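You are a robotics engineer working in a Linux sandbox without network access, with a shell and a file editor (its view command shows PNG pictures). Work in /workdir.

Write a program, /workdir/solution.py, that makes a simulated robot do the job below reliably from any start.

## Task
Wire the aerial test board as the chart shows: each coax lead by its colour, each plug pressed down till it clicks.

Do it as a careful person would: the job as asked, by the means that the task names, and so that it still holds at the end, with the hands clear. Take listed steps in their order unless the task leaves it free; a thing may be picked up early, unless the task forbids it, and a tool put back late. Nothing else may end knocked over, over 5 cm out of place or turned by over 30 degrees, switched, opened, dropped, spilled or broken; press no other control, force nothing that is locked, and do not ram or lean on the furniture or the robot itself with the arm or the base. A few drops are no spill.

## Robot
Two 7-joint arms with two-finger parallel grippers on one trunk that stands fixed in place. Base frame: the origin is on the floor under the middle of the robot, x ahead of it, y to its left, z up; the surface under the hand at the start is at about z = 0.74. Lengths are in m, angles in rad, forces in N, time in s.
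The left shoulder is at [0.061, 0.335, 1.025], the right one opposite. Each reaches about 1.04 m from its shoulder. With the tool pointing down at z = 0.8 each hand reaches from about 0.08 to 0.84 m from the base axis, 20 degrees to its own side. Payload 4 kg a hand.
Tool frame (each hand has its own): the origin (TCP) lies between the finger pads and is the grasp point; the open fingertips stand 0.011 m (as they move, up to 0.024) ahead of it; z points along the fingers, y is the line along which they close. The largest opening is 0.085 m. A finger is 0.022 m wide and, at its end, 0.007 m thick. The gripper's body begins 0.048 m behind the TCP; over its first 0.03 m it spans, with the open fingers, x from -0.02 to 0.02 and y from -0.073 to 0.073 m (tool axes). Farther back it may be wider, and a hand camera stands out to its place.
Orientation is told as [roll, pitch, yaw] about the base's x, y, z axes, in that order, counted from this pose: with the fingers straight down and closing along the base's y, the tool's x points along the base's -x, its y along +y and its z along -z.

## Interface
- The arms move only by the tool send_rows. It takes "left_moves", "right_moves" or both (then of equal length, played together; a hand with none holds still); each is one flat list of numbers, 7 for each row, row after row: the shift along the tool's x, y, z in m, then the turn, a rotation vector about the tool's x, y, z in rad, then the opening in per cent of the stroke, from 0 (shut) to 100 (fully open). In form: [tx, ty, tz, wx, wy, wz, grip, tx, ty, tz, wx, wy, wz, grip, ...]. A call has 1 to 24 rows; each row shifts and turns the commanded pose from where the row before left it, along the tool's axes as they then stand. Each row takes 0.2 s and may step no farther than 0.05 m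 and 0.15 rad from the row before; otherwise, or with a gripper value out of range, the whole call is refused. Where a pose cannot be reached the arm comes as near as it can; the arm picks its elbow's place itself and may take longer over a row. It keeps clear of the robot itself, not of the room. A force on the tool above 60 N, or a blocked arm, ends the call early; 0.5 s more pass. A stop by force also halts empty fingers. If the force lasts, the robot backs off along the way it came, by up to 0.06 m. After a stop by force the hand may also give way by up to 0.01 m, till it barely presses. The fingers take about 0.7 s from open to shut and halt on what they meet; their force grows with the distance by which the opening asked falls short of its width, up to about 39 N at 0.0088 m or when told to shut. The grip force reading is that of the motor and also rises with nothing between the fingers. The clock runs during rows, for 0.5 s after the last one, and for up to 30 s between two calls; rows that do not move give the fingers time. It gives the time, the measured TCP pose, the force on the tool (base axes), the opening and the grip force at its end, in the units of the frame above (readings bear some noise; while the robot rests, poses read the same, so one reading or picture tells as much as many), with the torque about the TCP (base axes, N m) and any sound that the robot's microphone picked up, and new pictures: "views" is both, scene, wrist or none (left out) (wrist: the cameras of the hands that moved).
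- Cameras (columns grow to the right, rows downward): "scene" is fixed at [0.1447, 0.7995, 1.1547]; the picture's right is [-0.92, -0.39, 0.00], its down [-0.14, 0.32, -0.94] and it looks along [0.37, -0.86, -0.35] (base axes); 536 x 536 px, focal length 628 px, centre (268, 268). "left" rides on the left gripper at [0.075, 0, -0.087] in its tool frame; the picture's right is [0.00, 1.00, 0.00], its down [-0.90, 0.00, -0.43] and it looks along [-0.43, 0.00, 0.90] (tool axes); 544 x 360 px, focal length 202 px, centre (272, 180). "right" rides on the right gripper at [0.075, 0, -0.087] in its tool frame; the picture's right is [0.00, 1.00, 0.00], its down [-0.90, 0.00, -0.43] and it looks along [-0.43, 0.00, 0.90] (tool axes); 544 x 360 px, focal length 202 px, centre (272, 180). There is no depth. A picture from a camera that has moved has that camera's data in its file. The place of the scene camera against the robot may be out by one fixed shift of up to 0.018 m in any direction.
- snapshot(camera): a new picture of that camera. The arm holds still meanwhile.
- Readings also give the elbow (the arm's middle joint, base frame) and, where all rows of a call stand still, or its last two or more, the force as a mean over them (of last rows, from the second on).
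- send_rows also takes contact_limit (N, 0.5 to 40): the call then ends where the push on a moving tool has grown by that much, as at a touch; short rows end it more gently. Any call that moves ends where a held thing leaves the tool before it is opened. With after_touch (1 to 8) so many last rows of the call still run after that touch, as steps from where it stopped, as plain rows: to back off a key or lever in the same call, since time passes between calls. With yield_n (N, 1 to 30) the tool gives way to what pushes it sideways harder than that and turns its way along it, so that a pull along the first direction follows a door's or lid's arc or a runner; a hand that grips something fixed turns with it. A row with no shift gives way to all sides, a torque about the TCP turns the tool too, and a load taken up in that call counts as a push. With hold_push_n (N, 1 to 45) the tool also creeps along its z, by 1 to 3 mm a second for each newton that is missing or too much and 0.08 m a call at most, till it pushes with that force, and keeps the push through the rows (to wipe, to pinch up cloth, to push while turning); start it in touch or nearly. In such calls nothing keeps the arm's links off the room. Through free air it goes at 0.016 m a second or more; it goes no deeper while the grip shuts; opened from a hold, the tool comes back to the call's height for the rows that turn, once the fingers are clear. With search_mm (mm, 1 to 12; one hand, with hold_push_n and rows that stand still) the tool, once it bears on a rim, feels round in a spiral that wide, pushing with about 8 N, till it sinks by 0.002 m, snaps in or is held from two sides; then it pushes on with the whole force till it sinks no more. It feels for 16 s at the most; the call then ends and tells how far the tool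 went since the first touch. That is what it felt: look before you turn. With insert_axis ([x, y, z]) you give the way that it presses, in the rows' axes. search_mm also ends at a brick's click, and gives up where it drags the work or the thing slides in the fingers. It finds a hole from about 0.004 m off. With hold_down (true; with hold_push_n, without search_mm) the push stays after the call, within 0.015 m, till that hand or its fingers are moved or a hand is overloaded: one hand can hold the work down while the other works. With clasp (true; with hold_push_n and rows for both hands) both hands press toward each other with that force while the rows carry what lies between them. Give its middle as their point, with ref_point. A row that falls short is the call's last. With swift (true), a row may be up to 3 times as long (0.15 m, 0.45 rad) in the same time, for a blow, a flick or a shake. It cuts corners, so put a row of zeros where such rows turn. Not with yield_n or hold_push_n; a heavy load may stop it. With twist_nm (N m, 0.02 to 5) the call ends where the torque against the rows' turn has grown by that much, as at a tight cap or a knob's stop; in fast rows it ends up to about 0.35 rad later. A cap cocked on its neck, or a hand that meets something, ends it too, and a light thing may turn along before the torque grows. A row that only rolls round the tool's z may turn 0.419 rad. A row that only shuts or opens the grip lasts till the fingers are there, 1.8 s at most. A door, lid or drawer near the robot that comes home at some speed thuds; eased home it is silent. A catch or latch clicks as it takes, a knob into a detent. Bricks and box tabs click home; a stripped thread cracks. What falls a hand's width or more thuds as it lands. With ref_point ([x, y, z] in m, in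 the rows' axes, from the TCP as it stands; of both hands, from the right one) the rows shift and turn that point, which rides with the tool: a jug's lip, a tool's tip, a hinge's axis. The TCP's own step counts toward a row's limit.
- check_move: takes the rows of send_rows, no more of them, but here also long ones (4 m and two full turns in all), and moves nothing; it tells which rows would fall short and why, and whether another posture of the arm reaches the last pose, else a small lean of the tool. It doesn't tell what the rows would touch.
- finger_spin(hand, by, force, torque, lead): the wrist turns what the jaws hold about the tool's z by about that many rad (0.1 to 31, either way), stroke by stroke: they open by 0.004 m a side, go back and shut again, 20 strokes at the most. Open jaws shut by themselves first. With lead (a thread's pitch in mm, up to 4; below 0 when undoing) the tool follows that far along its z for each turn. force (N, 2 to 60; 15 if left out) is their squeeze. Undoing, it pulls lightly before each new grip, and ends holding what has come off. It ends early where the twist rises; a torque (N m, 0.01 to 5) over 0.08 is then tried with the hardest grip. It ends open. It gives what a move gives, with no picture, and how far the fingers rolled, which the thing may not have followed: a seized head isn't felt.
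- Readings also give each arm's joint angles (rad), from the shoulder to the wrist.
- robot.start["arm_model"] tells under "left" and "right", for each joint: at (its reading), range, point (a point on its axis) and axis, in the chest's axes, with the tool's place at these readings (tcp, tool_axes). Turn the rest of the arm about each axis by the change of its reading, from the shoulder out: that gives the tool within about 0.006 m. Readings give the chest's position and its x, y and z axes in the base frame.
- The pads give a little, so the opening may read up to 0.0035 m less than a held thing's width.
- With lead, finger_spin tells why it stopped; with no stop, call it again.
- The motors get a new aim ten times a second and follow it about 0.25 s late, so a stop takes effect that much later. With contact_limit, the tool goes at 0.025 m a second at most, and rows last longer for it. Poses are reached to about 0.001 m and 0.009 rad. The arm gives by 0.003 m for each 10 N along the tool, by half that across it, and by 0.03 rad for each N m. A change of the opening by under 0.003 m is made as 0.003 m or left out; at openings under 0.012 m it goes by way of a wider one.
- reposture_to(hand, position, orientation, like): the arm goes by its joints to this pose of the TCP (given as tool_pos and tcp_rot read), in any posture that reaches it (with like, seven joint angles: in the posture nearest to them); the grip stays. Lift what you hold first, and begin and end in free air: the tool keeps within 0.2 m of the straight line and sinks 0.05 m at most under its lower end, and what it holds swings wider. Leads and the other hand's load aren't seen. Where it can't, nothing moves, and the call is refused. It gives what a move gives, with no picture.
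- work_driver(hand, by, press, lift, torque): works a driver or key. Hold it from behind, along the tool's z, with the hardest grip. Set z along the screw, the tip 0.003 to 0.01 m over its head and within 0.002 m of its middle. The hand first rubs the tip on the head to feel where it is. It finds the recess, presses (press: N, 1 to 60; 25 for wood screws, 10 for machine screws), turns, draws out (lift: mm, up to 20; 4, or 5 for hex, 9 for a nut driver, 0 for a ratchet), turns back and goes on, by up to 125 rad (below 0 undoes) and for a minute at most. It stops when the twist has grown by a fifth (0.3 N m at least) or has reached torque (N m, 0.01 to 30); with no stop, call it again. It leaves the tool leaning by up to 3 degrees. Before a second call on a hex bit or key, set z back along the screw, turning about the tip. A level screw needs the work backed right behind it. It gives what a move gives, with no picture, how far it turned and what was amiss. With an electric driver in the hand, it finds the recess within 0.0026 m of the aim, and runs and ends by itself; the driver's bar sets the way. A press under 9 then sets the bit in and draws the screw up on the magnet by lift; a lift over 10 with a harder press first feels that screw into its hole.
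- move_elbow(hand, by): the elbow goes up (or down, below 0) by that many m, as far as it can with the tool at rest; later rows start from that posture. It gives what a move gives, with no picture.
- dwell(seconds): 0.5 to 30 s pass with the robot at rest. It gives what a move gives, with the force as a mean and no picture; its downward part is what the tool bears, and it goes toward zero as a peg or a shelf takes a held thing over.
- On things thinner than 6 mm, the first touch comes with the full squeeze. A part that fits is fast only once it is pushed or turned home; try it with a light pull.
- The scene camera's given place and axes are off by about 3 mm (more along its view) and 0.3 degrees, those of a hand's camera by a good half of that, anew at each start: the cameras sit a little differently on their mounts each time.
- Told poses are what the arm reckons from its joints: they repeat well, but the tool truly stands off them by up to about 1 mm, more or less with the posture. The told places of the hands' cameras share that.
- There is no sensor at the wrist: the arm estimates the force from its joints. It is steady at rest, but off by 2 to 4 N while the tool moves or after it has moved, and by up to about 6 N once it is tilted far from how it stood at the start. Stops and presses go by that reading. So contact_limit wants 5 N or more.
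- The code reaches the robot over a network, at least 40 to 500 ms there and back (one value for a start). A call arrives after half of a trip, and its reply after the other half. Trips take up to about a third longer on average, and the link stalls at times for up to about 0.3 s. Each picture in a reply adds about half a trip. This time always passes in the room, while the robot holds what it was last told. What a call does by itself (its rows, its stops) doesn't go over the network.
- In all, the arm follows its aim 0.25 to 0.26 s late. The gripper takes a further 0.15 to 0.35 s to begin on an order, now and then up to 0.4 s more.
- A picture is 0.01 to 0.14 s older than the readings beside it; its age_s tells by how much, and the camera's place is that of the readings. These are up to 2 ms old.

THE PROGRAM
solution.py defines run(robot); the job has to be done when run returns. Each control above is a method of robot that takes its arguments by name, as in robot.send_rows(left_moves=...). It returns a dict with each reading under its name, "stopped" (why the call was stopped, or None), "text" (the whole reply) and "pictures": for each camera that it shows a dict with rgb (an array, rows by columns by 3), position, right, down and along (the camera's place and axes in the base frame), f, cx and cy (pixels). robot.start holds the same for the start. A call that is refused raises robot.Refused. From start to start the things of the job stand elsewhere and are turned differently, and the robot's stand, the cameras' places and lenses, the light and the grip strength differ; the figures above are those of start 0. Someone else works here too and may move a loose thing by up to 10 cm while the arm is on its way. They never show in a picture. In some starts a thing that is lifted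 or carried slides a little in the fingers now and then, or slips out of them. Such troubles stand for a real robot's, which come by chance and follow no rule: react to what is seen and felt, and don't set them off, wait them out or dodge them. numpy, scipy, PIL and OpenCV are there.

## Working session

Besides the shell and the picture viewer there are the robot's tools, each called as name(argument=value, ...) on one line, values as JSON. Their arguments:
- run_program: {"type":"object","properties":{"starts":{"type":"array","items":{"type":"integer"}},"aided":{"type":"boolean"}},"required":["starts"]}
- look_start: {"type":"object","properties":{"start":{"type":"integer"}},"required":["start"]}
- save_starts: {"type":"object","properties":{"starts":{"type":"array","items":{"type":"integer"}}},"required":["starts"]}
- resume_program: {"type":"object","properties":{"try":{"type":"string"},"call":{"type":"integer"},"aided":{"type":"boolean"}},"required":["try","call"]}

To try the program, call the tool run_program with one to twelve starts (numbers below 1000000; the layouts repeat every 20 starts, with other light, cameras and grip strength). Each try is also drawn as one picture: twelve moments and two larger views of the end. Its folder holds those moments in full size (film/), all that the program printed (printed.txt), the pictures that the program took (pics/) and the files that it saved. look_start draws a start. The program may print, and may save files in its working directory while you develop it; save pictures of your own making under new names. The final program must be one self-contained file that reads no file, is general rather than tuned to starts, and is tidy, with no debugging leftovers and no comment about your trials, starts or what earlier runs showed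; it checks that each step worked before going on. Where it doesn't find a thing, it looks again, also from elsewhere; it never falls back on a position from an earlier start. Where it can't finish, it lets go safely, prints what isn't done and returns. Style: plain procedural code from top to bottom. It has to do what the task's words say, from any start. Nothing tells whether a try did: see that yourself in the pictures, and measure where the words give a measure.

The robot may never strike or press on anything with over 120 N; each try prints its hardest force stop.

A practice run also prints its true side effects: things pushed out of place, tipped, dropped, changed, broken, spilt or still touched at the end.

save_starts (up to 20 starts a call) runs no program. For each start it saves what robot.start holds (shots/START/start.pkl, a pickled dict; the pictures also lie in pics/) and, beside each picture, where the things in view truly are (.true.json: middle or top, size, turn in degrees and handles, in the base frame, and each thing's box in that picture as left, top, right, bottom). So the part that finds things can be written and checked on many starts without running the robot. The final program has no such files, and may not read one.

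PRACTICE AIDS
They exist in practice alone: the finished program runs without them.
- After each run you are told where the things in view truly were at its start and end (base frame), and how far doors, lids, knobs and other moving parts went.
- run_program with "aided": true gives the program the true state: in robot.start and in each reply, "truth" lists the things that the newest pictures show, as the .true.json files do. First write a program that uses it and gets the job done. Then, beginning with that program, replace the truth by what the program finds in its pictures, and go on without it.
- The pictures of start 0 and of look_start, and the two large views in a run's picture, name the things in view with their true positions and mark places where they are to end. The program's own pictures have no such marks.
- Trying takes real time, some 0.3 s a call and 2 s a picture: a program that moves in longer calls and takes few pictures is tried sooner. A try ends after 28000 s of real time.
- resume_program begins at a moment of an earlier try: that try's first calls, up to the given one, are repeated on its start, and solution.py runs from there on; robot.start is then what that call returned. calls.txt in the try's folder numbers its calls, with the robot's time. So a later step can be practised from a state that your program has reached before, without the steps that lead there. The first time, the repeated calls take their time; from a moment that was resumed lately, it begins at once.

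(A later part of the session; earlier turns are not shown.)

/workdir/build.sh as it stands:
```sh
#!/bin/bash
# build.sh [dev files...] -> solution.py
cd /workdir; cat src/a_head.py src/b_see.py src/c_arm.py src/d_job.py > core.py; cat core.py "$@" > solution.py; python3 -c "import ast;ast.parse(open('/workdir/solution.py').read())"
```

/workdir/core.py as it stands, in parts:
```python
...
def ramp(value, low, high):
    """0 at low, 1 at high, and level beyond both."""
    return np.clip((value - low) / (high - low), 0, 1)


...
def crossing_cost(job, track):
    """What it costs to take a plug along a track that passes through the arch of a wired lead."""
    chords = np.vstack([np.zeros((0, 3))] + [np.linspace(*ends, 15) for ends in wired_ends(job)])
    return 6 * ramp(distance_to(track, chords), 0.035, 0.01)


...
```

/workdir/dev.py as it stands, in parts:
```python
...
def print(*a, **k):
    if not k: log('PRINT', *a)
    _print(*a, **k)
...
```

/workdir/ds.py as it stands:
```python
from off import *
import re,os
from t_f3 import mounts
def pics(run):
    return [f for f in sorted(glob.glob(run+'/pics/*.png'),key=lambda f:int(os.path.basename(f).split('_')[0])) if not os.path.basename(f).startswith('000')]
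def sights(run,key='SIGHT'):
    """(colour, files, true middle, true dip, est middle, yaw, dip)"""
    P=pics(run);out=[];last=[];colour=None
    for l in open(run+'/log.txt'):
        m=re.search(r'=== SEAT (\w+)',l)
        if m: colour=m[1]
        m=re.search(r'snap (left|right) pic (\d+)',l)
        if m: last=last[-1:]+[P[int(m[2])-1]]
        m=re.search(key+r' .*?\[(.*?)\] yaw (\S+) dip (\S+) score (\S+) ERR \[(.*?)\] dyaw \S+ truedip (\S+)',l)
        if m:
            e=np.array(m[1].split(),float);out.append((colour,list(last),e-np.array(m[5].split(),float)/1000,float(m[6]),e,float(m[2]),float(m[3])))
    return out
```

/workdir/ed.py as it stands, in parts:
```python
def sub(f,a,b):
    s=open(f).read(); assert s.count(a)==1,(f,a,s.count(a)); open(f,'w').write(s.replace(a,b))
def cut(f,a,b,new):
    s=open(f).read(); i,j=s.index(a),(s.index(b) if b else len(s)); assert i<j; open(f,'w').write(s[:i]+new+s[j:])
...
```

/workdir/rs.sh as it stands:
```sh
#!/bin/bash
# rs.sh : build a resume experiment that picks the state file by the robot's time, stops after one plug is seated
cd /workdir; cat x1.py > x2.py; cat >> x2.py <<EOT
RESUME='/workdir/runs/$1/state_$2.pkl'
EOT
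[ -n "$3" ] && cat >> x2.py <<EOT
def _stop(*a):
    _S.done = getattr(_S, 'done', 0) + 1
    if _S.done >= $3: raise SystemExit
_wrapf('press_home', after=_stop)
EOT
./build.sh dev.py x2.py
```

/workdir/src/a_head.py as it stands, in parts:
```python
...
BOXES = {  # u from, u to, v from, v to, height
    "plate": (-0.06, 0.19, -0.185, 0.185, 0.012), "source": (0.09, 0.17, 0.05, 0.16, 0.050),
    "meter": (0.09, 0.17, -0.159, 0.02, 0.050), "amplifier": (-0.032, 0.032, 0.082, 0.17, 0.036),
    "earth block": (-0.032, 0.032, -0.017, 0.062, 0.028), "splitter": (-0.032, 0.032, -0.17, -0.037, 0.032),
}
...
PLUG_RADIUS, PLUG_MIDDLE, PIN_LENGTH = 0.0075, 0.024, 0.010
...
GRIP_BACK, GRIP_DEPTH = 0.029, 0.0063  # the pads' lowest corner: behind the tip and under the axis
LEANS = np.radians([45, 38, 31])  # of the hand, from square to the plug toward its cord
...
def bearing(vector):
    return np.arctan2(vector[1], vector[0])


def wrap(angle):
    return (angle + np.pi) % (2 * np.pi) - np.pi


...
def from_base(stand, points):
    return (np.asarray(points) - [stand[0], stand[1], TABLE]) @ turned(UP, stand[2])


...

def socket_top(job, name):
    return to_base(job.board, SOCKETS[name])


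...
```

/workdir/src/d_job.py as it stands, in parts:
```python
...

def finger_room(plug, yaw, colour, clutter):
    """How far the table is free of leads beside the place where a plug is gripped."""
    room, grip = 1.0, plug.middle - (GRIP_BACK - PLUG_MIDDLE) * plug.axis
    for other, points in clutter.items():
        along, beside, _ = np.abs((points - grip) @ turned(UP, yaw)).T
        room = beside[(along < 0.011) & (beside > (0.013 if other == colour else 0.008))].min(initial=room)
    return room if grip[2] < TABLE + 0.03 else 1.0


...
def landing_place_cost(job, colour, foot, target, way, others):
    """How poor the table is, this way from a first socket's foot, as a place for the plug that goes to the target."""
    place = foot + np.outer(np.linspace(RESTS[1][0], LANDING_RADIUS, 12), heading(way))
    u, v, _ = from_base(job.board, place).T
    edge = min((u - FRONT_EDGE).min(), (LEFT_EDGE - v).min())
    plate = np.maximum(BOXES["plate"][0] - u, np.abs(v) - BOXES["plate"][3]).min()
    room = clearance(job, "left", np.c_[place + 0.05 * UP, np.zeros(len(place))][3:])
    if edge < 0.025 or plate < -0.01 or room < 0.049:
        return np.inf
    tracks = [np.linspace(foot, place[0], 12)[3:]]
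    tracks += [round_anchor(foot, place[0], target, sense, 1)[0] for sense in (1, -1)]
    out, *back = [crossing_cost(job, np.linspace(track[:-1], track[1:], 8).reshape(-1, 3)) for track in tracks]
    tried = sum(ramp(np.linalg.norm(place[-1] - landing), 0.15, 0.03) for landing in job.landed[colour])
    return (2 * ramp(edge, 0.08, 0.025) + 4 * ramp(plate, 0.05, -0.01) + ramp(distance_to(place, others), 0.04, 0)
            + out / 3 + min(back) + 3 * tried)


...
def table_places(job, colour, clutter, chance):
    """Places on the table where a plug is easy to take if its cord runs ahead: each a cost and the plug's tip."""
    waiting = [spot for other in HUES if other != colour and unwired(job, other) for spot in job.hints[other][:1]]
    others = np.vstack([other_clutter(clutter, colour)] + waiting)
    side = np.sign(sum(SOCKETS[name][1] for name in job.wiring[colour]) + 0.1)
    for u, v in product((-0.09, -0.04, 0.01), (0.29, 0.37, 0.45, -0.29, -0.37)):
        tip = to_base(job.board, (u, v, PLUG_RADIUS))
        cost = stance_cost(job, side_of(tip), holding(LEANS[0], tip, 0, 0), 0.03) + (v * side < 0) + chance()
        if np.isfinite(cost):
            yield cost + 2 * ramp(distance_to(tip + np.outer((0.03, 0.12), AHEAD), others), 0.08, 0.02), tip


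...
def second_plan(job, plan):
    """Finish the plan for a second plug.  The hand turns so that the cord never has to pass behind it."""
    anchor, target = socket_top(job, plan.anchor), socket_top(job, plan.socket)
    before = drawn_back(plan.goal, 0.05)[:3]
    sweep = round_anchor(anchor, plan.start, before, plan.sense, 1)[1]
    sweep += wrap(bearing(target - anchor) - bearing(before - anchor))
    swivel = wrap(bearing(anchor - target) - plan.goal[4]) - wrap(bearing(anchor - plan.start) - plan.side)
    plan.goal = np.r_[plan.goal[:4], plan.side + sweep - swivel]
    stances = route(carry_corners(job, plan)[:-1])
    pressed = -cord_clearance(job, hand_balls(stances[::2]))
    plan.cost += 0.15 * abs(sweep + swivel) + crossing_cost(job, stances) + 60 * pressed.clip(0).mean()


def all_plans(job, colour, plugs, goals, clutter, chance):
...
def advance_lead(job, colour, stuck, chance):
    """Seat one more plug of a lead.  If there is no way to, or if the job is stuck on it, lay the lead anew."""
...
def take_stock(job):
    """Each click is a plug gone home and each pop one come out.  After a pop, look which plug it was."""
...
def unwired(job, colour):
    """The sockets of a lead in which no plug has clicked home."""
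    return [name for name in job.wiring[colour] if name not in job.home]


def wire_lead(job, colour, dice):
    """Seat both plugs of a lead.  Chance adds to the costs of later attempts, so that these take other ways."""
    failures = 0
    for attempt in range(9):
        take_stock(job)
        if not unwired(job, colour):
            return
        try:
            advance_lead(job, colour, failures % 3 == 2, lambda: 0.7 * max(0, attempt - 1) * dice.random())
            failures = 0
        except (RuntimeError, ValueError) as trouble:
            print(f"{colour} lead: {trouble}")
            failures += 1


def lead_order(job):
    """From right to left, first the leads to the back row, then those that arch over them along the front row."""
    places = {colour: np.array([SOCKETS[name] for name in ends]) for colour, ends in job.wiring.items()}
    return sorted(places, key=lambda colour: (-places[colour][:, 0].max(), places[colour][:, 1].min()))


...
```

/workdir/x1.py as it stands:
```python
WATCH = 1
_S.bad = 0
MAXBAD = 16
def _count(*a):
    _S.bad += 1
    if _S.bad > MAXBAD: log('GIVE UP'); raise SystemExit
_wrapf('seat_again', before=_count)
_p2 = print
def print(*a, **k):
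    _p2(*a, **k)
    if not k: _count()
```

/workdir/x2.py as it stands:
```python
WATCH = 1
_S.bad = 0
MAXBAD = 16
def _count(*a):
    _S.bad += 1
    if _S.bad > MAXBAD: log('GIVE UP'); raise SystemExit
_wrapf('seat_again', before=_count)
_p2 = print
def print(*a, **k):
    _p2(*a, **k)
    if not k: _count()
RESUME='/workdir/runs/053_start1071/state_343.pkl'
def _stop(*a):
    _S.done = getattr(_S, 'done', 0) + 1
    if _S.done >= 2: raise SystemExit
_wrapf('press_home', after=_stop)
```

```bash
cd /workdir && grep -nE "SEAT|PLAN|PRINT|AGAIN|FOUND|MAKEROOM|GIVE|pop|thud" runs/057_start300/log.txt | cut -c1-190 | sed -n 1,120p; cat t_y.py
```

```text
27:[  44.9 #22] === SEAT purple real 41
32:[  52.7 #26] FOUND purple [ 0.354  -0.2445  0.7475] yaw -155 dip -0 score 0.89 ERR [-0.   0.5  0.5] dyaw -0 truedip 0
33:[  52.7 #26] FOUND purple [ 0.3726 -0.284   0.7475] yaw -156 dip -0 score 0.88 ERR [0.6 1.  0.5] dyaw -1 truedip 0
34:[  52.7 #26] PLAN right splitter OUT 2 tilt 0 cost 3.6 lean 38 gyaw 25 yaw -45 gap 0.032 land [ 0.4189 -0.474 ] plug [ 0.354  -0.2445  0.7475] sense 0 bend -90 top [ 0.4698 -0.2343]
71:[ 103.7 #54] === SEAT purple real 87
79:[ 115.2 #61] FOUND purple [ 0.4016 -0.4184  0.7502] yaw -117 dip 12 score 0.89 ERR [-0.4 -0.4  0.2] dyaw 73 truedip 12
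80:[ 115.2 #61] PLAN right meter B tilt 0 cost 2.9 lean 45 gyaw 63 yaw -60 gap 0.032 land None plug [ 0.4016 -0.4184  0.7502] sense -1 bend -90 top [ 0.5999 -0.1424]
167:[ 257.2 #129] PRINT purple lead: the plug did not go into its socket
168:[ 257.2 #129] === SEAT purple real 224
175:[ 265.2 #135] FOUND purple [ 0.4425 -0.3482  0.7581] yaw -89 dip 37 score 0.86 ERR [ 0.5 -0.2  0.1] dyaw 18 truedip 37
176:[ 265.2 #135] PLAN right meter B tilt 0 cost 9.1 lean 38 gyaw 91 yaw 105 gap 0.023 land None plug [ 0.4425 -0.3482  0.7581] sense 1 bend -90 top [ 0.5999 -0.1424]
194:[ 295.4 #151] PRINT purple lead: the plug was not gripped cleanly
195:[ 295.4 #151] === SEAT purple real 251
202:[ 303.9 #157] FOUND purple [ 0.3825 -0.2924  0.7582] yaw -154 dip 37 score 0.88 ERR [-0.5 -0.4  0.2] dyaw -9 truedip 38
203:[ 303.9 #157] AGAIN purple splitter OUT 2
204:[ 303.9 #157] PLAN left None tilt -0.4 cost 4.2 lean 38 gyaw -30 yaw -0 gap 0.032 land [0.5502 0.2853] plug [ 0.4698 -0.2343  0.794 ] sense 0 bend 90 top 
213:[ 326.4 #166]    send l [0.4535, -0.2252, 0.8459] [  0. -52. -30.] F [1.2, -0.3, -1.6] gap 0.0148 G 41.8  heard: pop Q [ 0.72  1.   -0.74  1.76  2.09  1.03  0.95]
230:[ 352.8 #180] === SEAT purple real 295
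235:[ 357.1 #184] FOUND purple [0.4093 0.2895 0.7475] yaw -128 dip -0 score 0.88 ERR [ 0.3  0.5 -0.5] dyaw -0 truedip 0
236:[ 357.1 #184] FOUND purple [0.5309 0.2049 0.7536] yaw -51 dip 23 score 0.86 ERR [-0.1  0.9 -0.4] dyaw -34 truedip 26
237:[ 357.1 #184] PLAN NONE
238:[ 357.1 #184] PLAN left None tilt 0 cost 3.8 lean 38 gyaw 52 yaw -0 gap 0.032 land [0.5502 0.2853] plug [0.4093 0.2895 0.7475] sense 0 bend 90 top 
264:[ 400.7 #206] === SEAT purple real 341
269:[ 404.7 #210] FOUND purple [0.5188 0.2018 0.7536] yaw -36 dip 19 score 0.87 ERR [ 0.8 -0.2 -1.4] dyaw -18 truedip 21
270:[ 404.7 #210] FOUND purple [0.4068 0.2888 0.7475] yaw -119 dip -0 score 0.86 ERR [ 0.8  0.8 -0.5] dyaw 0 truedip 0
271:[ 404.7 #210] PLAN NONE
272:[ 404.7 #210] PLAN left None tilt 0 cost 3.6 lean 8 gyaw 61 yaw 0 gap 0.032 land [0.5502 0.2853] plug [0.4068 0.2888 0.7475] sense 0 bend 90 top 
297:[ 447.7 #231] === SEAT purple real 403
302:[ 451.1 #235] FOUND purple [0.5238 0.1634 0.7516] yaw -6 dip 17 score 0.88 ERR [ 0.8  0.4 -0.4] dyaw -15 truedip 18
307:[ 455.4 #239] FOUND purple [0.5241 0.1632 0.7509] yaw -5 dip 15 score 0.89 ERR [ 1.1  0.2 -1.1] dyaw -14 truedip 18
308:[ 455.4 #239] PLAN NONE
309:[ 455.4 #239] PLAN left None tilt 0 cost 13.0 lean 20 gyaw 175 yaw 0 gap 0.023 land [0.5502 0.2853] plug [0.5241 0.1632 0.7509] sense 0 bend -90 top 
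337:[ 509.4 #263] === SEAT purple real 468
342:[ 512.8 #267] FOUND purple [0.4006 0.2868 0.7506] yaw 175 dip 14 score 0.90 ERR [-0.4  0.8 -1.4] dyaw -12 truedip 18
343:[ 512.8 #267] FOUND purple [0.5513 0.281  0.7475] yaw 104 dip -0 score 0.88 ERR [ 0.3 -0.  -0.5] dyaw 0 truedip 0
344:[ 512.8 #267] PLAN NONE
345:[ 512.8 #267] PLAN left None tilt 0 cost 5.7 lean 8 gyaw -76 yaw 0 gap 0.032 land [0.5501 0.2053] plug [0.5513 0.281  0.7475] sense 0 bend 90 top 
373:[ 565.5 #291] === SEAT purple real 525
378:[ 568.9 #295] FOUND purple [0.4023 0.2    0.7527] yaw -128 dip 20 score 0.89 ERR [ 0.3  0.  -0.3] dyaw 19 truedip 23
379:[ 568.9 #295] FOUND purple [0.559  0.1106 0.7515] yaw -13 dip 17 score 0.87 ERR [-1.   0.6 -0.5] dyaw -13 truedip 19
380:[ 568.9 #295] PLAN right splitter OUT 2 tilt -0.4 cost 16.1 lean 31 gyaw 52 yaw -45 gap 0.023 land [ 0.3702 -0.4581] plug [0.4023 0.2    0.7527] sense 0 bend -90 top [ 0.4698 -0.2343]
442:[ 657.8 #345] === SEAT blue real 609
449:[ 669.0 #351] FOUND blue [ 0.4277 -0.4457  0.7475] yaw 177 dip -0 score 0.89 ERR [0.7 0.3 0.5] dyaw -0 truedip 0
450:[ 669.0 #351] FOUND blue [ 0.4257 -0.4894  0.7475] yaw 176 dip -0 score 0.89 ERR [0.7 0.6 0.5] dyaw -1 truedip 0
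451:[ 669.0 #351] PLAN right splitter OUT 1 tilt 0 cost 4.1 lean 38 gyaw -3 yaw -45 gap 0.032 land [ 0.3942 -0.4213] plug [ 0.4277 -0.4457  0.7475] sense 0 bend -90 top [ 0.4699 -0.1883]
488:[ 719.2 #379] === SEAT blue real 674
495:[ 729.5 #385] FOUND blue [ 0.4344 -0.343   0.751 ] yaw -150 dip 16 score 0.73 ERR [-0.6  0.  -0. ] dyaw -11 truedip 18
496:[ 729.5 #385] PLAN right meter A tilt 0 cost 11.7 lean 45 gyaw 30 yaw -60 gap 0.023 land None plug [ 0.4344 -0.343   0.751 ] sense -1 bend 90 top [ 0.5999 -0.0924]
581:[ 871.8 #450] PRINT blue lead: the plug did not go into its socket
582:[ 871.8 #450] === SEAT blue real 824
588:[ 876.8 #455] FOUND blue [ 0.4501 -0.2888  0.7506] yaw -135 dip 14 score 0.85 ERR [0.1 0.2 0.6] dyaw 22 truedip 12
589:[ 876.8 #455] PLAN NONE
590:[ 876.8 #455] AGAIN blue splitter OUT 1
591:[ 876.8 #455] PLAN left None tilt -0.4 cost 4.3 lean 45 gyaw -30 yaw -0 gap 0.032 land [0.6002 0.2852] plug [ 0.4699 -0.1883  0.794 ] sense 0 bend 90 top 
602:[ 903.3 #466]    send l [0.4542, -0.1795, 0.8486] [  0. -45. -30.] F [0.2, 0.7, -2.0] gap 0.0148 G 42.0  heard: pop Q [ 0.79  0.81 -0.47  1.83  1.9   0.7   0.96]
620:[ 931.2 #481] === SEAT blue real 867
625:[ 936.1 #485] FOUND blue [0.5474 0.2103 0.7475] yaw -61 dip -0 score 0.71 ERR [ 0.4  0.3 -0.5] dyaw -2 truedip 4
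626:[ 936.1 #485] PLAN left splitter OUT 1 tilt 0 cost 27.5 lean 45 gyaw 119 yaw 225 gap 0.023 land [0.3259 0.0099] plug [0.5474 0.2103 0.7475] sense 0 bend -90 top [ 0.4699 -0.1883]
668:[1008.8 #517] === SEAT blue real 929
677:[1023.4 #525] FOUND blue [ 0.3568 -0.1756  0.7566] yaw 134 dip 32 score 0.87 ERR [-0.2  1.4 -0.4] dyaw -169 truedip 35
682:[1028.2 #529] FOUND blue [ 0.3569 -0.176   0.758 ] yaw 136 dip 36 score 0.84 ERR [-0.1  1.   1. ] dyaw -167 truedip 35
683:[1028.2 #529] PLAN left meter A tilt 0 cost 7.5 lean 45 gyaw -44 yaw -60 gap 0.023 land None plug [ 0.3569 -0.176   0.758 ] sense -1 bend 90 top [ 0.5999 -0.0924]
693:[1049.0 #538] PRINT blue lead: the plug no longer lies where it was seen
694:[1049.0 #538] === SEAT blue real 950
702:[1062.1 #545] FOUND blue [ 0.3582 -0.1712  0.7516] yaw 161 dip 17 score 0.83 ERR [ 1.2 -0.2  0.6] dyaw -178 truedip 18
703:[1062.1 #545] PLAN left meter A tilt 0 cost 12.4 lean 38 gyaw -19 yaw -30 gap 0.023 land None plug [ 0.3582 -0.1712  0.7516] sense -1 bend 90 top [ 0.5999 -0.0924]
721:[1092.1 #561] PRINT blue lead: the plug was not gripped cleanly
722:[1092.1 #561] === SEAT blue real 985
730:[1105.1 #568] FOUND blue [ 0.4234 -0.2055  0.7633] yaw -132 dip 28 score 0.74 ERR [ 2.4  1.5 -6.7] dyaw -156 truedip 38
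731:[1105.1 #568] AGAIN blue splitter OUT 1
732:[1105.1 #568] PLAN right splitter OUT 1 tilt 0 cost 13.8 lean 45 gyaw 90 yaw -75 gap 0.032 land [ 0.5456 -0.4213] plug [ 0.4699 -0.1883  0.794 ] sense 0 bend 45 top [ 0.4699 -0.1883]
742:[1133.9 #578]    send r [0.4697, -0.2061, 0.8475] [  0. -45.  90.] F [0.1, 0.2, -1.8] gap 0.0148 G 41.9  heard: pop Q [ 0.35  0.88  0.88  1.96  1.85 -1.53  2.82]
746:[1137.9 #580]    repo r [0.4696, -0.1907, 1.0814] [-0. -5. 90.] F [-1.1, 1.2, -0.4] gap 0.0148 G 41.7  heard: pop Q [ 1.09  0.47  1.3   1.46  2.61 -1.57  1.77]
789:[1205.1 #610] === SEAT blue real 1055
797:[1217.3 #617] FOUND blue [ 0.5452 -0.2844  0.7507] yaw -49 dip 14 score 0.84 ERR [ 1.2 -0.4 -0.3] dyaw 161 truedip 16
798:[1217.3 #617] PLAN NONE
799:[1217.3 #617] AGAIN blue splitter OUT 1
800:[1217.3 #617] PLAN left None tilt -0.4 cost 5.4 lean 45 gyaw 0 yaw 0 gap 0.032 land [0.5502 0.2853] plug [ 0.4699 -0.1883  0.794 ] sense 0 bend 90 top 
808:[1237.4 #625]    send l [0.4521, -0.1883, 0.8481] [  0. -45.   0.] F [0.8, 0.2, -1.8] gap 0.0148 G 42.1  heard: pop Q [ 1.26  0.89  0.03  1.48 -2.06 -0.83 -2.04]
825:[1263.6 #639] === SEAT blue real 1083
830:[1268.5 #643] FOUND blue [0.5285 0.3322 0.749 ] yaw 142 dip 7 score 0.88 ERR [0.5 0.2 0. ] dyaw 19 truedip 7
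831:[1268.5 #643] PLAN left splitter OUT 1 tilt -0.4 cost 15.7 lean 45 gyaw -38 yaw -60 gap 0.023 land [ 0.3942 -0.4213] plug [0.5285 0.3322 0.749 ] sense 0 bend -90 top [ 0.4699 -0.1883]
871:[1324.5 #674] === SEAT yellow real 1117
876:[1330.4 #678] FOUND yellow [0.3742 0.1611 0.7475] yaw -176 dip -0 score 0.89 ERR [ 0.2  1.1 -0.5] dyaw -0 truedip 0
877:[1330.4 #678] FOUND yellow [0.3671 0.2031 0.7475] yaw -177 dip -0 score 0.87 ERR [ 0.1  1.1 -0.5] dyaw -0 truedip 0
878:[1330.4 #678] PLAN left source OUT tilt 0 cost 2.2 lean 45 gyaw 4 yaw 30 gap 0.032 land [0.5491 0.2847] plug [0.3742 0.1611 0.7475] sense 0 bend 90 top [0.6    0.0451]
915:[1375.7 #706] === SEAT yellow real 1142
923:[1385.8 #713] FOUND yellow [0.6004 0.1843 0.751 ] yaw 149 dip 16 score 0.89 ERR [ 0.4  0.3 -1. ] dyaw 15 truedip 18
924:[1385.8 #713] PLAN left earth block IN tilt 0 cost 7.1 lean 38 gyaw -31 yaw 15 gap 0.023 land None plug [0.6004 0.1843 0.751 ] sense 1 bend 90 top [ 0.47   -0.0398]
960:[1433.4 #740] === SEAT red real 1169
967:[1443.6 #746] FOUND red [0.5113 0.3599 0.7475] yaw 157 dip -0 score 0.89 ERR [ 0.3  0.9 -0.5] dyaw 0 truedip 0
968:[1443.6 #746] FOUND red [0.5272 0.3992 0.7475] yaw 156 dip -0 score 0.89 ERR [ 0.2  0.2 -0.5] dyaw 0 truedip 0
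969:[1443.6 #746] PLAN left amplifier OUT tilt 0 cost 5.7 lean 31 gyaw -23 yaw 15 gap 0.032 land [0.4956 0.2618] plug [0.5113 0.3599 0.7475] sense 0 bend 90 top [0.47   0.0182]
984:[1465.3 #758]    repo l [0.5337, 0.3599, 0.9189] [  1.  20. -21.] F [2.3, -0.4, 8.7] gap 0.0 G 31.7 dq0.30 heard: thud | stopped (left hand): the held thing left the tool; the commanded 
989:[1472.0 #762] PRINT red lead: the left arm was stopped: stopped (left hand): the held thing left the tool; the commanded pose is now the measured one
990:[1472.0 #762] === SEAT red real 1183
995:[1476.6 #766] FOUND red [0.5264 0.3965 0.7475] yaw 154 dip -0 score 0.89 ERR [ 0.4  0.5 -0.5] dyaw 0 truedip 0
996:[1476.6 #766] FOUND red [0.5117 0.3639 0.7475] yaw 148 dip -0 score 0.88 ERR [ 0.7  0.9 -0.5] dyaw -1 truedip 0
997:[1476.6 #766] PLAN left amplifier OUT tilt 0 cost 5.8 lean 38 gyaw -32 yaw 15 gap 0.032 land [0.4956 0.2618] plug [0.5117 0.3639 0.7475] sense 0 bend 90 top [0.47   0.0182]
1034:[1526.8 #794] === SEAT red real 1211
1042:[1538.7 #801] FOUND red [0.514  0.1852 0.7537] yaw 115 dip 23 score 0.85 ERR [ 0.   1.2 -2.3] dyaw 18 truedip 31
1043:[1538.7 #801] PLAN left splitter IN tilt 0 cost 11.8 lean 38 gyaw -65 yaw -15 gap 0.023 land None plug [0.514  0.1852 0.7537] sense 1 bend 90 top [ 0.4699 -0.1423]
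1080:[1584.9 #829] === SEAT green real 1242
1087:[1595.0 #835] FOUND green [0.4582 0.1277 0.7475] yaw -130 dip -0 score 0.85 ERR [ 0.2  0.7 -0.5] dyaw 0 truedip 0
1088:[1595.0 #835] FOUND green [0.4185 0.1691 0.7475] yaw -138 dip -0 score 0.84 ERR [ 0.5  1.1 -0.5] dyaw 0 truedip 0
1089:[1595.0 #835] PLAN left amplifier IN tilt 0 cost 3.6 lean 31 gyaw 50 yaw 15 gap 0.032 land [0.4957 0.3078] plug [0.4582 0.1277 0.7475] sense 0 bend 90 top [0.47   0.0642]
1128:[1653.9 #864] === SEAT green real 1276
1137:[1668.0 #872] FOUND green [0.5298 0.1742 0.7551] yaw 125 dip 27 score 0.88 ERR [-0.2  1.2 -0.9] dyaw 13 truedip 32
1138:[1668.0 #872] PLAN left earth block OUT tilt 0 cost 8.5 lean 38 gyaw -55 yaw -0 gap 0.023 land None plug [0.5298 0.1742 0.7551] sense 1 bend 90 top [ 0.4699 -0.0858]
1177:[1718.9 #902] === SEAT purple real 1309
1189:[1735.8 #912] FOUND purple [ 0.5406 -0.2538  0.7597] yaw -122 dip 9 score 0.76 ERR [ 1.6  2.2 -0.3] dyaw -175 truedip 0
1194:[1742.1 #916] FOUND purple [ 0.5392 -0.255   0.7585] yaw -126 dip 2 score 0.86 ERR [ 0.2  1.  -1.5] dyaw -179 truedip 0
1195:[1742.1 #916] FOUND purple [ 0.5118 -0.2594  0.7612] yaw -120 dip -16 score 0.84 ERR [-0.2  0.6 -0.8] dyaw -161 truedip -15
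1196:[1742.1 #916] PLAN NONE
1197:[1742.1 #916] PLAN right None tilt 0 cost 2.4 lean 8 gyaw 54 yaw 0 gap 0.032 land [ 0.5497 -0.4547] plug [ 0.5392 -0.255   0.7585] sense 0 bend 90 top 
1207:[1756.9 #924] MAKEROOM
1212:[1763.2 #928] PRINT purple lead: something was in the fingers' way
1213:[1763.2 #928] === SEAT purple real 1332
1218:[1768.4 #932] FOUND purple [ 0.5391 -0.2551  0.7595] yaw -126 dip 1 score 0.86 ERR [ 0.1  0.9 -0.5] dyaw -179 truedip 0
1219:[1768.4 #932] FOUND purple [ 0.5116 -0.259   0.7623] yaw -121 dip -16 score 0.83 ERR [-0.4  0.   0.3] dyaw -160 truedip -16
from core import *
import core,pickle,re,sys
from ds import *
import ds
np.set_printoptions(precision=3,suppress=True,linewidth=170)
def views_of(run,calls):
    P=pics('runs/'+run);out=[]
    L=open(f'runs/{run}/log.txt').read()
    for c in calls:
        m=re.search(rf'#{c}\].*snap (\w+) pic (\d+)',L);out.append((m[1],P[int(m[2])-1]))
    return out
def state(run,n):
    f=f'runs/{run}/state_{n}.pkl'
    if not os.path.exists(f): print('no state',f,file=sys.stderr);f=sorted(glob.glob(f'runs/{run}/state_*.pkl'),key=lambda f:abs(int(f.split('_')[-1][:-4])-n))[0]
    return SimpleNamespace(**pickle.load(open(f,'rb'))[0])
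if __name__=='__main__':
    job=state('023_start1',157)
    for calls in ((183,185),(187,189)):
        V=[view(f,job.mounts) for h,f in views_of('023_start1',calls)]
        for v in V:
            for p in ([0.354,0.335,0.749],[0.355,0.292,0.749]):
                c,r=np.rint(project(v,np.array(p))).astype(int);s=np.s_[r-4:r+5,c-4:c+5]
                print(c,r,[np.percentile(x[s],[10,50,90]).round(2) for x in (v.hue,v.saturation,v.brightness,bench_mask(job,v,'yellow'))])
        print([(p.middle,p.score) for p in find_plugs(job,V,'yellow')])
        cv2.imwrite('v/m%d.png'%calls[0],np.hstack([bench_mask(job,v,'yellow') for v in V])*255)
```

```bash
cd /workdir && cat t_tilt2.py; python3 t_tilt2.py 2>&1 | tail -60 | cut -c1-160; sed -n 1219,1260p runs/057_start300/log.txt | cut -c1-200
```

```text
import re,glob,numpy as np,sys,pickle
A=lambda s:np.array(s.split(),float)
W=lambda a:(a+180)%360-180
rows=[]
for f in sorted(glob.glob('runs/0[345]*/log.txt')):
    txt=open(f).read()
    for blk in re.split(r'(?=\[ *[\d.]+ #\d+\] === SEAT)',txt)[1:]:
        s=re.search(r'SIGHT \[(.*?)\] yaw (\S+) dip (\S+) score (\S+) ERR \[(.*?)\] dyaw \S+ truedip (\S+)',blk)
        I=re.findall(r'#(\d+)\] INHAND off \[(.*?)\] dip (\S+) want (\S+)',blk)
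        o=re.search(r'OTHER \[(.*?)\] rel \[(.*?)\]',blk)
        p=re.search(r'PLAN (\w)\w+ (.*?) tilt (\S+) cost (\S+) lean (\S+) gyaw (\S+) yaw (\S+) gap (\S+) land (None|\[.*?\])',blk)
        if s and I and p and o and p[9]=='None' and float(I[0][3])<85:
            i=I[0];rel=A(o[2])
            ok='PRESSED' in blk and 'UNCLICKED' not in blk
            rows.append((f.split('/')[1],int(i[0]),float(s[3]),float(s[6]),float(i[2])-float(i[3]),*A(i[1])[[0,2]],float(p[5]),np.hypot(*rel[:2]),np.degrees(np.arctan2(rel[1],rel[0])),float(p[8]),ok,float(I[-1][2])))
print(len(rows))
X=np.array([r[2:] for r in rows],float)
print('name call dip true tilt ox oz lean r bearing gap ok last')
for r in sorted(rows,key=lambda r:r[4]):
    if abs(r[4])>=7: print(r[0],r[1],*np.round(np.array(r[2:],float),3))
for name,k,edges in (('dip',0,(-5,5,12,17,22,30,45,90)),('lean',5,(30,35,40,50)),('r',6,(0,.11,.13,.15,.17,.3))):
    for lo,hi in zip(edges,edges[1:]):
        Q=X[(X[:,k]>=lo)&(X[:,k]<hi)]
        if len(Q): print(name,lo,hi,len(Q),'tilt pct',np.percentile(Q[:,2],[5,25,50,75,95]).round(),'ox',np.percentile(Q[:,3],[5,50,95]).round(1),'ok %.2f'%Q[:,9].mean())
b=np.abs(X[:,7])
for lo,hi in ((0,15),(15,30),(30,45),(45,60),(60,180)):
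    Q=X[(b>=lo)&(b<hi)];print('bear',lo,hi,len(Q),np.percentile(Q[:,2],[5,25,50,75,95]).round(),'ok %.2f'%Q[:,9].mean())
257
name call dip true tilt ox oz lean r bearing gap ok last
036_start60 81 39.0 42.0 -36.0 -9.5 -0.2 45.0 0.132 -6.163 0.032 0.0 54.0
057_start300 75 11.0 12.0 -24.0 -5.5 -2.8 45.0 0.186 7.281 0.032 0.0 61.0
057_start300 397 16.0 18.0 -15.0 -6.4 1.1 45.0 0.153 49.025 0.023 0.0 61.0
032_start34 354 62.0 56.0 -12.0 -1.8 2.0 31.0 0.124 76.388 0.032 0.0 78.0
033_start53 436 -0.0 0.0 -10.0 -1.1 -2.7 38.0 0.158 -1.844 0.032 1.0 79.0
033_start42 228 34.0 36.0 -8.0 -1.7 -0.6 38.0 0.195 -30.102 0.023 1.0 81.0
037_start75 197 32.0 36.0 -8.0 -4.8 3.3 45.0 0.086 -6.179 0.032 0.0 58.0
033_start53 565 -0.0 0.0 -7.0 12.2 8.1 38.0 0.125 48.286 0.032 0.0 -7.0
036_start62 869 12.0 19.0 7.0 0.3 -1.7 38.0 0.127 -121.382 0.032 1.0 83.0
037_start65 461 18.0 25.0 7.0 0.9 -1.4 45.0 0.126 -55.262 0.032 1.0 87.0
036_start73 441 18.0 23.0 8.0 -1.0 -2.4 38.0 0.155 -48.379 0.023 1.0 82.0
037_start78 290 27.0 35.0 8.0 1.4 -0.8 45.0 0.171 64.274 0.023 1.0 86.0
036_start58 254 17.0 18.0 9.0 -5.2 -7.3 38.0 0.128 66.954 0.032 0.0 83.0
036_start58 321 16.0 18.0 9.0 -5.8 -6.4 38.0 0.128 67.6 0.032 1.0 85.0
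036_start67 89 15.0 18.0 10.0 -2.5 -3.7 45.0 0.135 64.267 0.023 0.0 77.0
036_start57 84 18.0 18.0 12.0 1.7 -4.1 45.0 0.134 62.419 0.032 1.0 79.0
036_start58 91 16.0 18.0 12.0 5.6 -1.5 45.0 0.134 66.998 0.032 0.0 78.0
036_start59 85 17.0 18.0 12.0 2.6 -2.4 45.0 0.117 68.836 0.032 1.0 78.0
036_start73 86 17.0 18.0 12.0 2.1 -3.8 45.0 0.166 43.581 0.032 0.0 79.0
036_start61 83 17.0 19.0 13.0 2.0 -1.5 45.0 0.122 62.616 0.023 0.0 77.0
036_start71 87 17.0 18.0 13.0 1.2 -1.1 45.0 0.132 56.791 0.023 0.0 75.0
036_start71 163 16.0 18.0 13.0 0.7 -2.1 38.0 0.134 63.071 0.023 0.0 63.0
036_start72 85 23.0 26.0 13.0 1.2 -4.2 45.0 0.132 61.632 0.032 0.0 78.0
036_start57 187 30.0 32.0 14.0 -17.2 -13.7 45.0 0.142 42.342 0.032 0.0 32.0
036_start67 394 12.0 18.0 14.0 0.8 -1.4 31.0 0.14 -51.774 0.023 0.0 76.0
dip -5 5 11 tilt pct [-8. -4. -2.  0.  4.] ox [-2.  -1.   8.1] ok 0.73
dip 5 12 8 tilt pct [-18.  -4.   1.   2.   5.] ox [-4.1 -0.6  0.4] ok 0.88
dip 12 17 54 tilt pct [ 1.  2.  3.  5. 11.] ox [-3.  -0.2  1.7] ok 0.87
dip 17 22 48 tilt pct [ 0.  1.  2.  3. 12.] ox [-2.1 -0.6  2.1] ok 0.92
dip 22 30 58 tilt pct [0. 2. 3. 4. 5.] ox [-1.7 -0.6  0.6] ok 0.98
dip 30 45 66 tilt pct [-2.  1.  2.  4.  6.] ox [-2.6 -1.2  0.4] ok 0.95
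dip 45 90 12 tilt pct [-8. -2. -0.  1.  4.] ox [-1.8 -0.4  0.9] ok 0.92
lean 30 35 16 tilt pct [-7.  0.  1.  5.  8.] ox [-2.3 -1.   0.8] ok 0.88
lean 35 40 93 tilt pct [-3.  2.  3.  4.  6.] ox [-2.2 -0.6  1. ] ok 0.95
lean 40 50 148 tilt pct [-2.  1.  2.  4. 11.] ox [-2.4 -0.7  1.7] ok 0.91
r 0 0.11 31 tilt pct [-2.  0.  1.  4.  6.] ox [-2.6 -0.2  3.4] ok 0.87
r 0.11 0.13 65 tilt pct [-3.  2.  3.  4.  9.] ox [-2.1 -0.6  1.5] ok 0.94
r 0.13 0.15 86 tilt pct [ 0.  2.  3.  4. 13.] ox [-2.2 -0.8  1.2] ok 0.90
r 0.15 0.17 42 tilt pct [-4.  0.  2.  4.  5.] ox [-2.3 -1.   0.6] ok 0.95
r 0.17 0.3 33 tilt pct [-7.  1.  2.  3.  5.] ox [-2.4 -0.7  1.2] ok 0.97
bear 0 15 13 [-29.  -8.  -2.   1.   3.] ok 0.77
bear 15 30 15 [-2.  1.  2.  3.  5.] ok 1.00
bear 30 45 50 [-1.  1.  3.  4.  6.] ok 0.96
bear 45 60 107 [-1.  1.  3.  4.  5.] ok 0.94
bear 60 180 72 [-1.  2.  3.  4. 12.] ok 0.88
[1768.4 #932] FOUND purple [ 0.5116 -0.259   0.7623] yaw -121 dip -16 score 0.83 ERR [-0.4  0.   0.3] dyaw -160 truedip -16
[1768.4 #932] PLAN NONE
[1768.4 #932] PLAN right None tilt 0 cost 2.4 lean 8 gyaw 54 yaw -0 gap 0.032 land [ 0.5497 -0.4547] plug [ 0.5391 -0.2551  0.7595] sense 0 bend 90 top 
[1775.3 #933]    repo r [0.5368, -0.2585, 0.9387] [ 0.  7. 54.] F [-1.2, -0.9, -0.2] gap 0.0853 G 0.0   Q [ 0.73  0.7   0.94  1.47  2.68 -1.31  1.19]
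[1776.7 #934]    send r [0.5048, -0.2342, 0.8582] [ 0.  7. 54.] F [-1.4, -0.6, 0.5] gap 0.0853 G 0.0   Q [ 0.79  0.75  0.88  1.68  2.61 -1.08  1.19]
[1776.7 #935]    snap right pic 157 []
[1778.3 #936]    send r [0.5694, -0.2818, 0.8581] [ 0.  7. 54.] F [-0.8, -0.7, -0.4] gap 0.0853 G 0.0   Q [ 0.6   0.84  0.85  1.46  2.6  -1.18  1.26]
[1778.3 #937]    snap right pic 158 []
[1778.3 #937] SIGHT [ 0.539  -0.2548  0.7583] yaw -126 dip 3 score 0.87 ERR [-0.   1.2 -1.7] dyaw -179 truedip 0
[1780.0 #938]    send r [0.5356, -0.2596, 0.8464] [-0.  5. 53.] F [0.3, 0.0, -0.8] gap 0.032 G 0.1   Q [ 0.68  0.79  0.85  1.62  2.58 -1.06  1.25]
[1781.2 #939]    send r [0.5361, -0.2583, 0.7962] [ 0.  5. 53.] F [-0.5, -0.8, 0.8] gap 0.032 G 0.1   Q [ 0.66  0.87  0.8   1.66  2.5  -0.97  1.29]
[1782.6 #940]    send r [0.5367, -0.2592, 0.7898] [ 0.  5. 53.] F [-1.9, -0.9, 3.0] gap 0.032 G 0.5  stopped in row 1 (right hand): the force on the tool changed by as much as was asked; the commanded
[1782.6 #940] MAKEROOM
[1784.1 #941]    send r [0.5363, -0.2581, 0.79] [ 0.  5. 53.] F [-1.5, -1.6, 4.2] gap 0.032 G 0.4   Q [ 0.66  0.88  0.8   1.66  2.5  -0.96  1.3 ]
[1785.3 #942]    send r [0.5392, -0.2544, 0.8347] [-0.  5. 53.] F [-0.2, 1.3, -0.2] gap 0.032 G 0.0   Q [ 0.68  0.82  0.84  1.62  2.56 -1.05  1.25]
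[1786.8 #943]    send r [0.5413, -0.2521, 0.9345] [-0.  5. 53.] F [-0.9, 0.6, 0.4] gap 0.032 G 0.0   Q [ 0.72  0.69  0.91  1.48  2.67 -1.28  1.16]
[1788.8 #944]    send r [0.5407, -0.2523, 0.9342] [-0.  5. 53.] F [-0.4, 0.3, 0.2] gap 0.0848 G 0.0   Q [ 0.72  0.69  0.91  1.48  2.68 -1.28  1.16]
[1788.8 #944] PRINT purple lead: something was in the fingers' way
[1788.8 #944] === SEAT purple real 1347
[1792.2 #945]    repo r [0.5765, -0.1898, 0.9126] [-0.  0. -0.] F [-0.8, -1.3, 0.5] gap 0.0848 G 0.1   Q [ 0.81  0.83  1.06  1.4   2.41 -1.32  0.28]
[1792.2 #946]    snap right pic 159 []
[1794.0 #947]    repo r [0.5758, -0.3303, 0.9134] [ 0.  0. -0.] F [-1.6, 0.5, 0.0] gap 0.0848 G 0.1   Q [ 0.54  0.76  0.99  1.48  2.48 -1.25  0.52]
[1794.0 #948]    snap right pic 160 []
[1794.0 #948] FOUND purple [ 0.5392 -0.2551  0.7582] yaw -126 dip 1 score 0.86 ERR [ 0.2  0.9 -1.8] dyaw -179 truedip 0
[1794.0 #948] FOUND purple [ 0.5112 -0.2587  0.7614] yaw -122 dip -15 score 0.83 ERR [ 0.2  0.3 -0.6] dyaw -161 truedip -15
[1794.0 #948] PRINT purple lead: it was not found
[1794.0 #948] === SEAT purple real 1350
[1796.5 #949]    repo r [0.5872, -0.1859, 0.9128] [-0.  0. -0.] F [-0.8, -0.6, 1.0] gap 0.0848 G 0.0   Q [ 0.79  0.85  1.05  1.36  2.41 -1.34  0.26]
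[1796.5 #950]    snap right pic 161 []
[1798.3 #951]    repo r [0.5868, -0.3272, 0.9127] [ 0.  0. -0.] F [-0.8, 1.2, 1.1] gap 0.0848 G 0.1   Q [ 0.53  0.78  0.98  1.44  2.48 -1.27  0.51]
[1798.3 #952]    snap right pic 162 []
[1798.3 #952] FOUND purple [ 0.5391 -0.2551  0.7591] yaw -126 dip 1 score 0.86 ERR [ 0.1  0.9 -0.9] dyaw -179 truedip 0
[1798.3 #952] FOUND purple [ 0.5111 -0.2587  0.7616] yaw -123 dip -16 score 0.83 ERR [ 0.1  0.3 -0.4] dyaw -162 truedip -15
[1798.3 #952] PLAN NONE
[1798.3 #952] PLAN right None tilt 0 cost 3.9 lean 8 gyaw 54 yaw -0 gap 0.032 land [ 0.5497 -0.3747] plug [ 0.5391 -0.2551  0.7591] sense 0 bend 90 top 
[1805.6 #953]    repo r [0.5368, -0.2578, 0.938] [ 0.  7. 54.] F [-0.5, 0.5, -0.4] gap 0.0848 G 0.0   Q [ 0.73  0.7   0.95  1.47  2.68 -1.32  1.19]
[1807.0 #954]    send r [0.505, -0.2346, 0.8579] [ 0.  7. 54.] F [-0.8, -0.4, 0.7] gap 0.0848 G 0.0   Q [ 0.8   0.76  0.89  1.67  2.61 -1.09  1.19]
[1807.0 #955]    snap right pic 163 []
[1808.5 #956]    send r [0.5696, -0.2818, 0.8582] [ 0.  7. 54.] F [-0.5, 0.1, -0.1] gap 0.0848 G 0.1   Q [ 0.6   0.85  0.85  1.46  2.6  -1.18  1.26]
[1808.5 #957]    snap right pic 164 []
[1808.5 #957] SIGHT [ 0.5388 -0.255   0.7581] yaw -126 dip 3 score 0.87 ERR [-0.2  1.  -1.9] dyaw -179 truedip 0
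[1810.2 #958]    send r [0.5352, -0.2593, 0.8476] [-0.  5. 54.] F [-0.5, -0.2, 0.5] gap 0.032 G 0.1   Q [ 0.7   0.8   0.87  1.62  2.56 -1.07  1.26]
```

```bash
cd /workdir && cat >> t_tilt2.py <<'EOF'
print()
for r in sorted(rows,key=lambda r:(r[7],abs(r[9]))):
    if abs(r[9])<22: print(r[0],r[1],*np.round(np.array(r[2:],float),3))
EOF
python3 t_tilt2.py 2>&1 | tail -22 | cut -c1-160
```

```text
057_start305 154 16.0 19.0 2.0 1.0 0.4 31.0 0.149 12.224 0.032 1.0 89.0
036_start62 525 -0.0 -4.0 -4.0 -0.4 -0.8 31.0 0.188 -19.824 0.032 1.0 89.0
033_start53 436 -0.0 0.0 -10.0 -1.1 -2.7 38.0 0.158 -1.844 0.032 1.0 79.0
033_start45 153 8.0 9.0 -3.0 -0.5 0.5 38.0 0.176 5.165 0.032 1.0 87.0
036_start67 813 26.0 28.0 2.0 -1.1 0.2 38.0 0.176 -16.624 0.032 1.0 88.0
035_start40 105 8.0 11.0 3.0 -1.6 -0.3 38.0 0.126 21.869 0.023 1.0 88.0
037_start91 141 72.0 76.0 -2.0 0.4 0.0 45.0 0.098 0.175 0.032 1.0 89.0
033_start40 244 11.0 10.0 -6.0 -0.3 -0.1 45.0 0.189 -0.273 0.032 1.0 84.0
036_start57 226 44.0 49.0 4.0 -1.0 -0.6 45.0 0.11 1.935 0.032 1.0 86.0
036_start71 384 73.0 75.0 -1.0 1.2 -0.5 45.0 0.097 -2.3 0.032 1.0 89.0
036_start60 81 39.0 42.0 -36.0 -9.5 -0.2 45.0 0.132 -6.163 0.032 0.0 54.0
037_start75 197 32.0 36.0 -8.0 -4.8 3.3 45.0 0.086 -6.179 0.032 0.0 58.0
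057_start300 75 11.0 12.0 -24.0 -5.5 -2.8 45.0 0.186 7.281 0.032 0.0 61.0
037_start65 234 16.0 18.0 1.0 0.4 -0.4 45.0 0.159 9.941 0.032 1.0 88.0
036_start67 737 67.0 69.0 2.0 -1.9 0.9 45.0 0.146 -13.77 0.032 1.0 88.0
057_start311 142 72.0 73.0 0.0 0.7 0.2 45.0 0.096 -13.806 0.032 1.0 89.0
057_start310 219 35.0 38.0 3.0 -2.3 -0.7 45.0 0.138 -17.27 0.023 1.0 87.0
037_start63 146 35.0 39.0 4.0 -1.2 -0.9 45.0 0.168 17.336 0.032 1.0 86.0
037_start87 697 27.0 30.0 3.0 -1.7 -0.8 45.0 0.173 -17.443 0.032 1.0 88.0
037_start68 342 45.0 44.0 -1.0 -0.1 -1.3 45.0 0.04 17.569 0.032 1.0 88.0
037_start69 75 26.0 27.0 1.0 -0.1 -1.8 45.0 0.219 20.584 0.023 1.0 90.0
037_start93 463 54.0 59.0 5.0 -1.0 -0.3 45.0 0.105 20.652 0.032 1.0 86.0
```

```bash
cd /workdir && cp -r src src_057 && cat > e58.py <<'EOF'
from ed import *
sub(A,'''def socket_top(job, name):
''','''def off_plate(job, points):
    """How far before or beside the board's plate the points lie."""
    u, v, _ = from_base(job.board, points).T
    return np.maximum(BOXES["plate"][0] - u, np.abs(v) - BOXES["plate"][3])


def socket_top(job, name):
''')
sub(D,'''    plate = np.maximum(BOXES["plate"][0] - u, np.abs(v) - BOXES["plate"][3]).min()
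''','''    plate = off_plate(job, place).min()
''')
sub(D,'''def finger_room(plug, yaw, colour, clutter):
    """How far the table is free of leads beside the place where a plug is gripped."""
    room, grip = 1.0, plug.middle - (GRIP_BACK - PLUG_MIDDLE) * plug.axis
''','''def finger_room(job, plug, yaw, colour, clutter):
    """How far the table is free of leads beside the place where a plug is gripped.  On the plate that is not sure."""
    grip = plug.middle - (GRIP_BACK - PLUG_MIDDLE) * plug.axis
    room = 1.0 if off_plate(job, grip) > 0 else 0.02
''')
sub(D,'finger_room(plug, yaw, colour, clutter)\n            gap','finger_room(job, plug, yaw, colour, clutter)\n            gap')
sub(D,'0.03) + (v * side < 0) + chance()','0.03) + 6 * (v * side < 0) + chance()')
sub(D,'''    swivel = wrap(bearing(anchor - target) - plan.goal[4]) - wrap(bearing(anchor - plan.start) - plan.side)
''','''    cord_way = wrap(bearing(anchor - plan.start) - plan.side)
    swivel = wrap(bearing(anchor - target) - plan.goal[4]) - cord_way
''')
sub(D,'''    plan.cost += 0.15 * abs(sweep + swivel) + crossing_cost(job, stances) + 60 * pressed.clip(0).mean()
''','''    plan.cost += 0.15 * abs(sweep + swivel) + crossing_cost(job, stances) + 60 * pressed.clip(0).mean()
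    plan.cost += 3 * ramp(abs(cord_way), 0.3, 0.15) * ramp(plan.lean, LEANS[2], LEANS[0])  # it would bear on the cord
''')
cut(D,'def wire_lead(','def lead_order(','''def wire_lead(job, colour, dice):
    """Seat both plugs of a lead, and try longer for one that is half wired.

    Chance adds to the costs of later attempts, so that these take other ways."""
    stalls = 0
    for attempt in range(16):
        take_stock(job)
        missing = len(unwired(job, colour))
        if missing == 0 or (missing == 2 and attempt > 9):
            return
        try:
            advance_lead(job, colour, stalls % 4 == 3, lambda: 0.7 * np.clip(attempt - 1, 0, 7) * dice.random())
        except (RuntimeError, ValueError) as trouble:
            print(f"{colour} lead: {trouble}")
        stalls = 0 if len(unwired(job, colour)) < missing else stalls + 1


''')
EOF
python3 e58.py && awk 'length>120' src/*.py; grep -n -A22 "^def wire_lead" src/d_job.py; cat ed.py; ./rs.sh 057_start300 151
```

```text
766:def wire_lead(job, colour, dice):
767-    """Seat both plugs of a lead, and try longer for one that is half wired.
768-
769-    Chance adds to the costs of later attempts, so that these take other ways."""
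770-    stalls = 0
771-    for attempt in range(16):
772-        take_stock(job)
773-        missing = len(unwired(job, colour))
774-        if missing == 0 or (missing == 2 and attempt > 9):
775-            return
776-        try:
777-            advance_lead(job, colour, stalls % 4 == 3, lambda: 0.7 * np.clip(attempt - 1, 0, 7) * dice.random())
778-        except (RuntimeError, ValueError) as trouble:
779-            print(f"{colour} lead: {trouble}")
780-        stalls = 0 if len(unwired(job, colour)) < missing else stalls + 1
781-
782-
783-def lead_order(job):
784-    """From right to left, first the leads to the back row, then those that arch over them along the front row."""
785-    places = {colour: np.array([SOCKETS[name] for name in ends]) for colour, ends in job.wiring.items()}
786-    return sorted(places, key=lambda colour: (-places[colour][:, 0].max(), places[colour][:, 1].min()))
787-
788-
def sub(f,a,b):
    s=open(f).read(); assert s.count(a)==1,(f,a,s.count(a)); open(f,'w').write(s.replace(a,b))
def cut(f,a,b,new):
    s=open(f).read(); i,j=s.index(a),(s.index(b) if b else len(s)); assert i<j; open(f,'w').write(s[:i]+new+s[j:])
A,B,C,D=('src/'+x for x in('a_head.py','b_see.py','c_arm.py','d_job.py'))
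```

resume_program(try="057_start300", call=151, aided=true)

```text
start 300: the program ran to its end; ended at 889 s after 323 calls; force stops 0; side effects: none; picture: runs/058_start300/film.png
truly, at the start (base frame, m): yellow coax lead middle [0.466, 0.192, 0.743]; yellow coax plug middle [0.365, 0.203, 0.747], turned -84.0 degrees; yellow coax plug middle [0.369, 0.16, 0.747], turned -84.0 degrees; green coax lead middle [0.573, 0.23, 0.743]; green coax plug middle [0.477, 0.194, 0.747], turned -57.0 degrees; green coax plug middle [0.502, 0.158, 0.747], turned -57.0 degrees; red coax lead middle [0.609, 0.338, 0.743]; red coax plug middle [0.527, 0.399, 0.747], turned -114.0 degrees; red coax plug middle [0.509, 0.359, 0.747], turned -114.0 degrees; blue coax lead middle [0.526, -0.473, 0.743]; blue coax plug middle [0.427, -0.446, 0.747], turned -93.0 degrees; blue coax plug middle [0.425, -0.49, 0.747], turned -93.0 degrees; purple coax lead middle [0.454, -0.271, 0.75]; purple coax plug middle [0.354, -0.245, 0.747], turned -65.0 degrees; purple coax plug middle [0.372, -0.285, 0.747], turned -65.0 degrees; wiring chart middle [0.78, -0.071, 0.873], turned -91.0 degrees
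truly, at the end (base frame, m): yellow coax lead middle [0.539, -0.023, 0.874]; yellow coax plug middle [0.47, -0.04, 0.79], turned -119.0 degrees; yellow coax plug middle [0.6, 0.045, 0.812], turned -68.0 degrees; green coax lead middle [0.488, -0.012, 0.87]; green coax plug middle [0.47, -0.086, 0.79], turned -113.0 degrees; green coax plug middle [0.47, 0.064, 0.798], turned -76.0 degrees; red coax lead middle [0.501, -0.063, 0.869]; red coax plug middle [0.47, -0.143, 0.794], turned -84.0 degrees; red coax plug middle [0.47, 0.018, 0.799], turned -74.0 degrees; blue coax lead middle [0.542, -0.158, 0.878]; blue coax plug middle [0.47, -0.189, 0.794], turned -134.0 degrees; blue coax plug middle [0.6, -0.093, 0.812], turned -155.0 degrees; purple coax lead middle [0.533, -0.184, 0.869]; purple coax plug middle [0.47, -0.235, 0.794], turned -133.0 degrees; purple coax plug middle [0.6, -0.142, 0.812], turned -134.0 degrees
left [[], [], [], [], []]
```

```bash
cd /workdir && python3 pp.py 058 | cut -c1-200; ./rs.sh 057_start300 902
```

```text
## 058_start300
#151 pur R metB c10.5 38/26>-60- OK-2
#187 blu R splOUT1 c5.5 38/-3>-45 land-108 nat-27 OK-2
#221 blu [r0.14 b+6 t-38 d43] R metA c3.7 45/34>-60- OK-1
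#255 yel L srcOUT c2.8 45/6>30 land102 nat+18 F OK-1
#297 yel [r0.11 b-31 t+38 d35] L earIN c7.6 45/-40>0+ OK-2
#334 red L ampOUT c5.7 31/-24>15 land84 nat+21 OK0
#368 red [r0.17 b-18 t+21 d25] L splIN c8.5 38/-75>0+ OK-2
#403 gre L ampIN c3.8 31/79>15 land84 nat+21 OK-0
#436 gre [r0.13 b-11 t+47 d24] L earOUT c3.3 38/-49>-0+ OK-2 !left [[], [], [], [], []]
```

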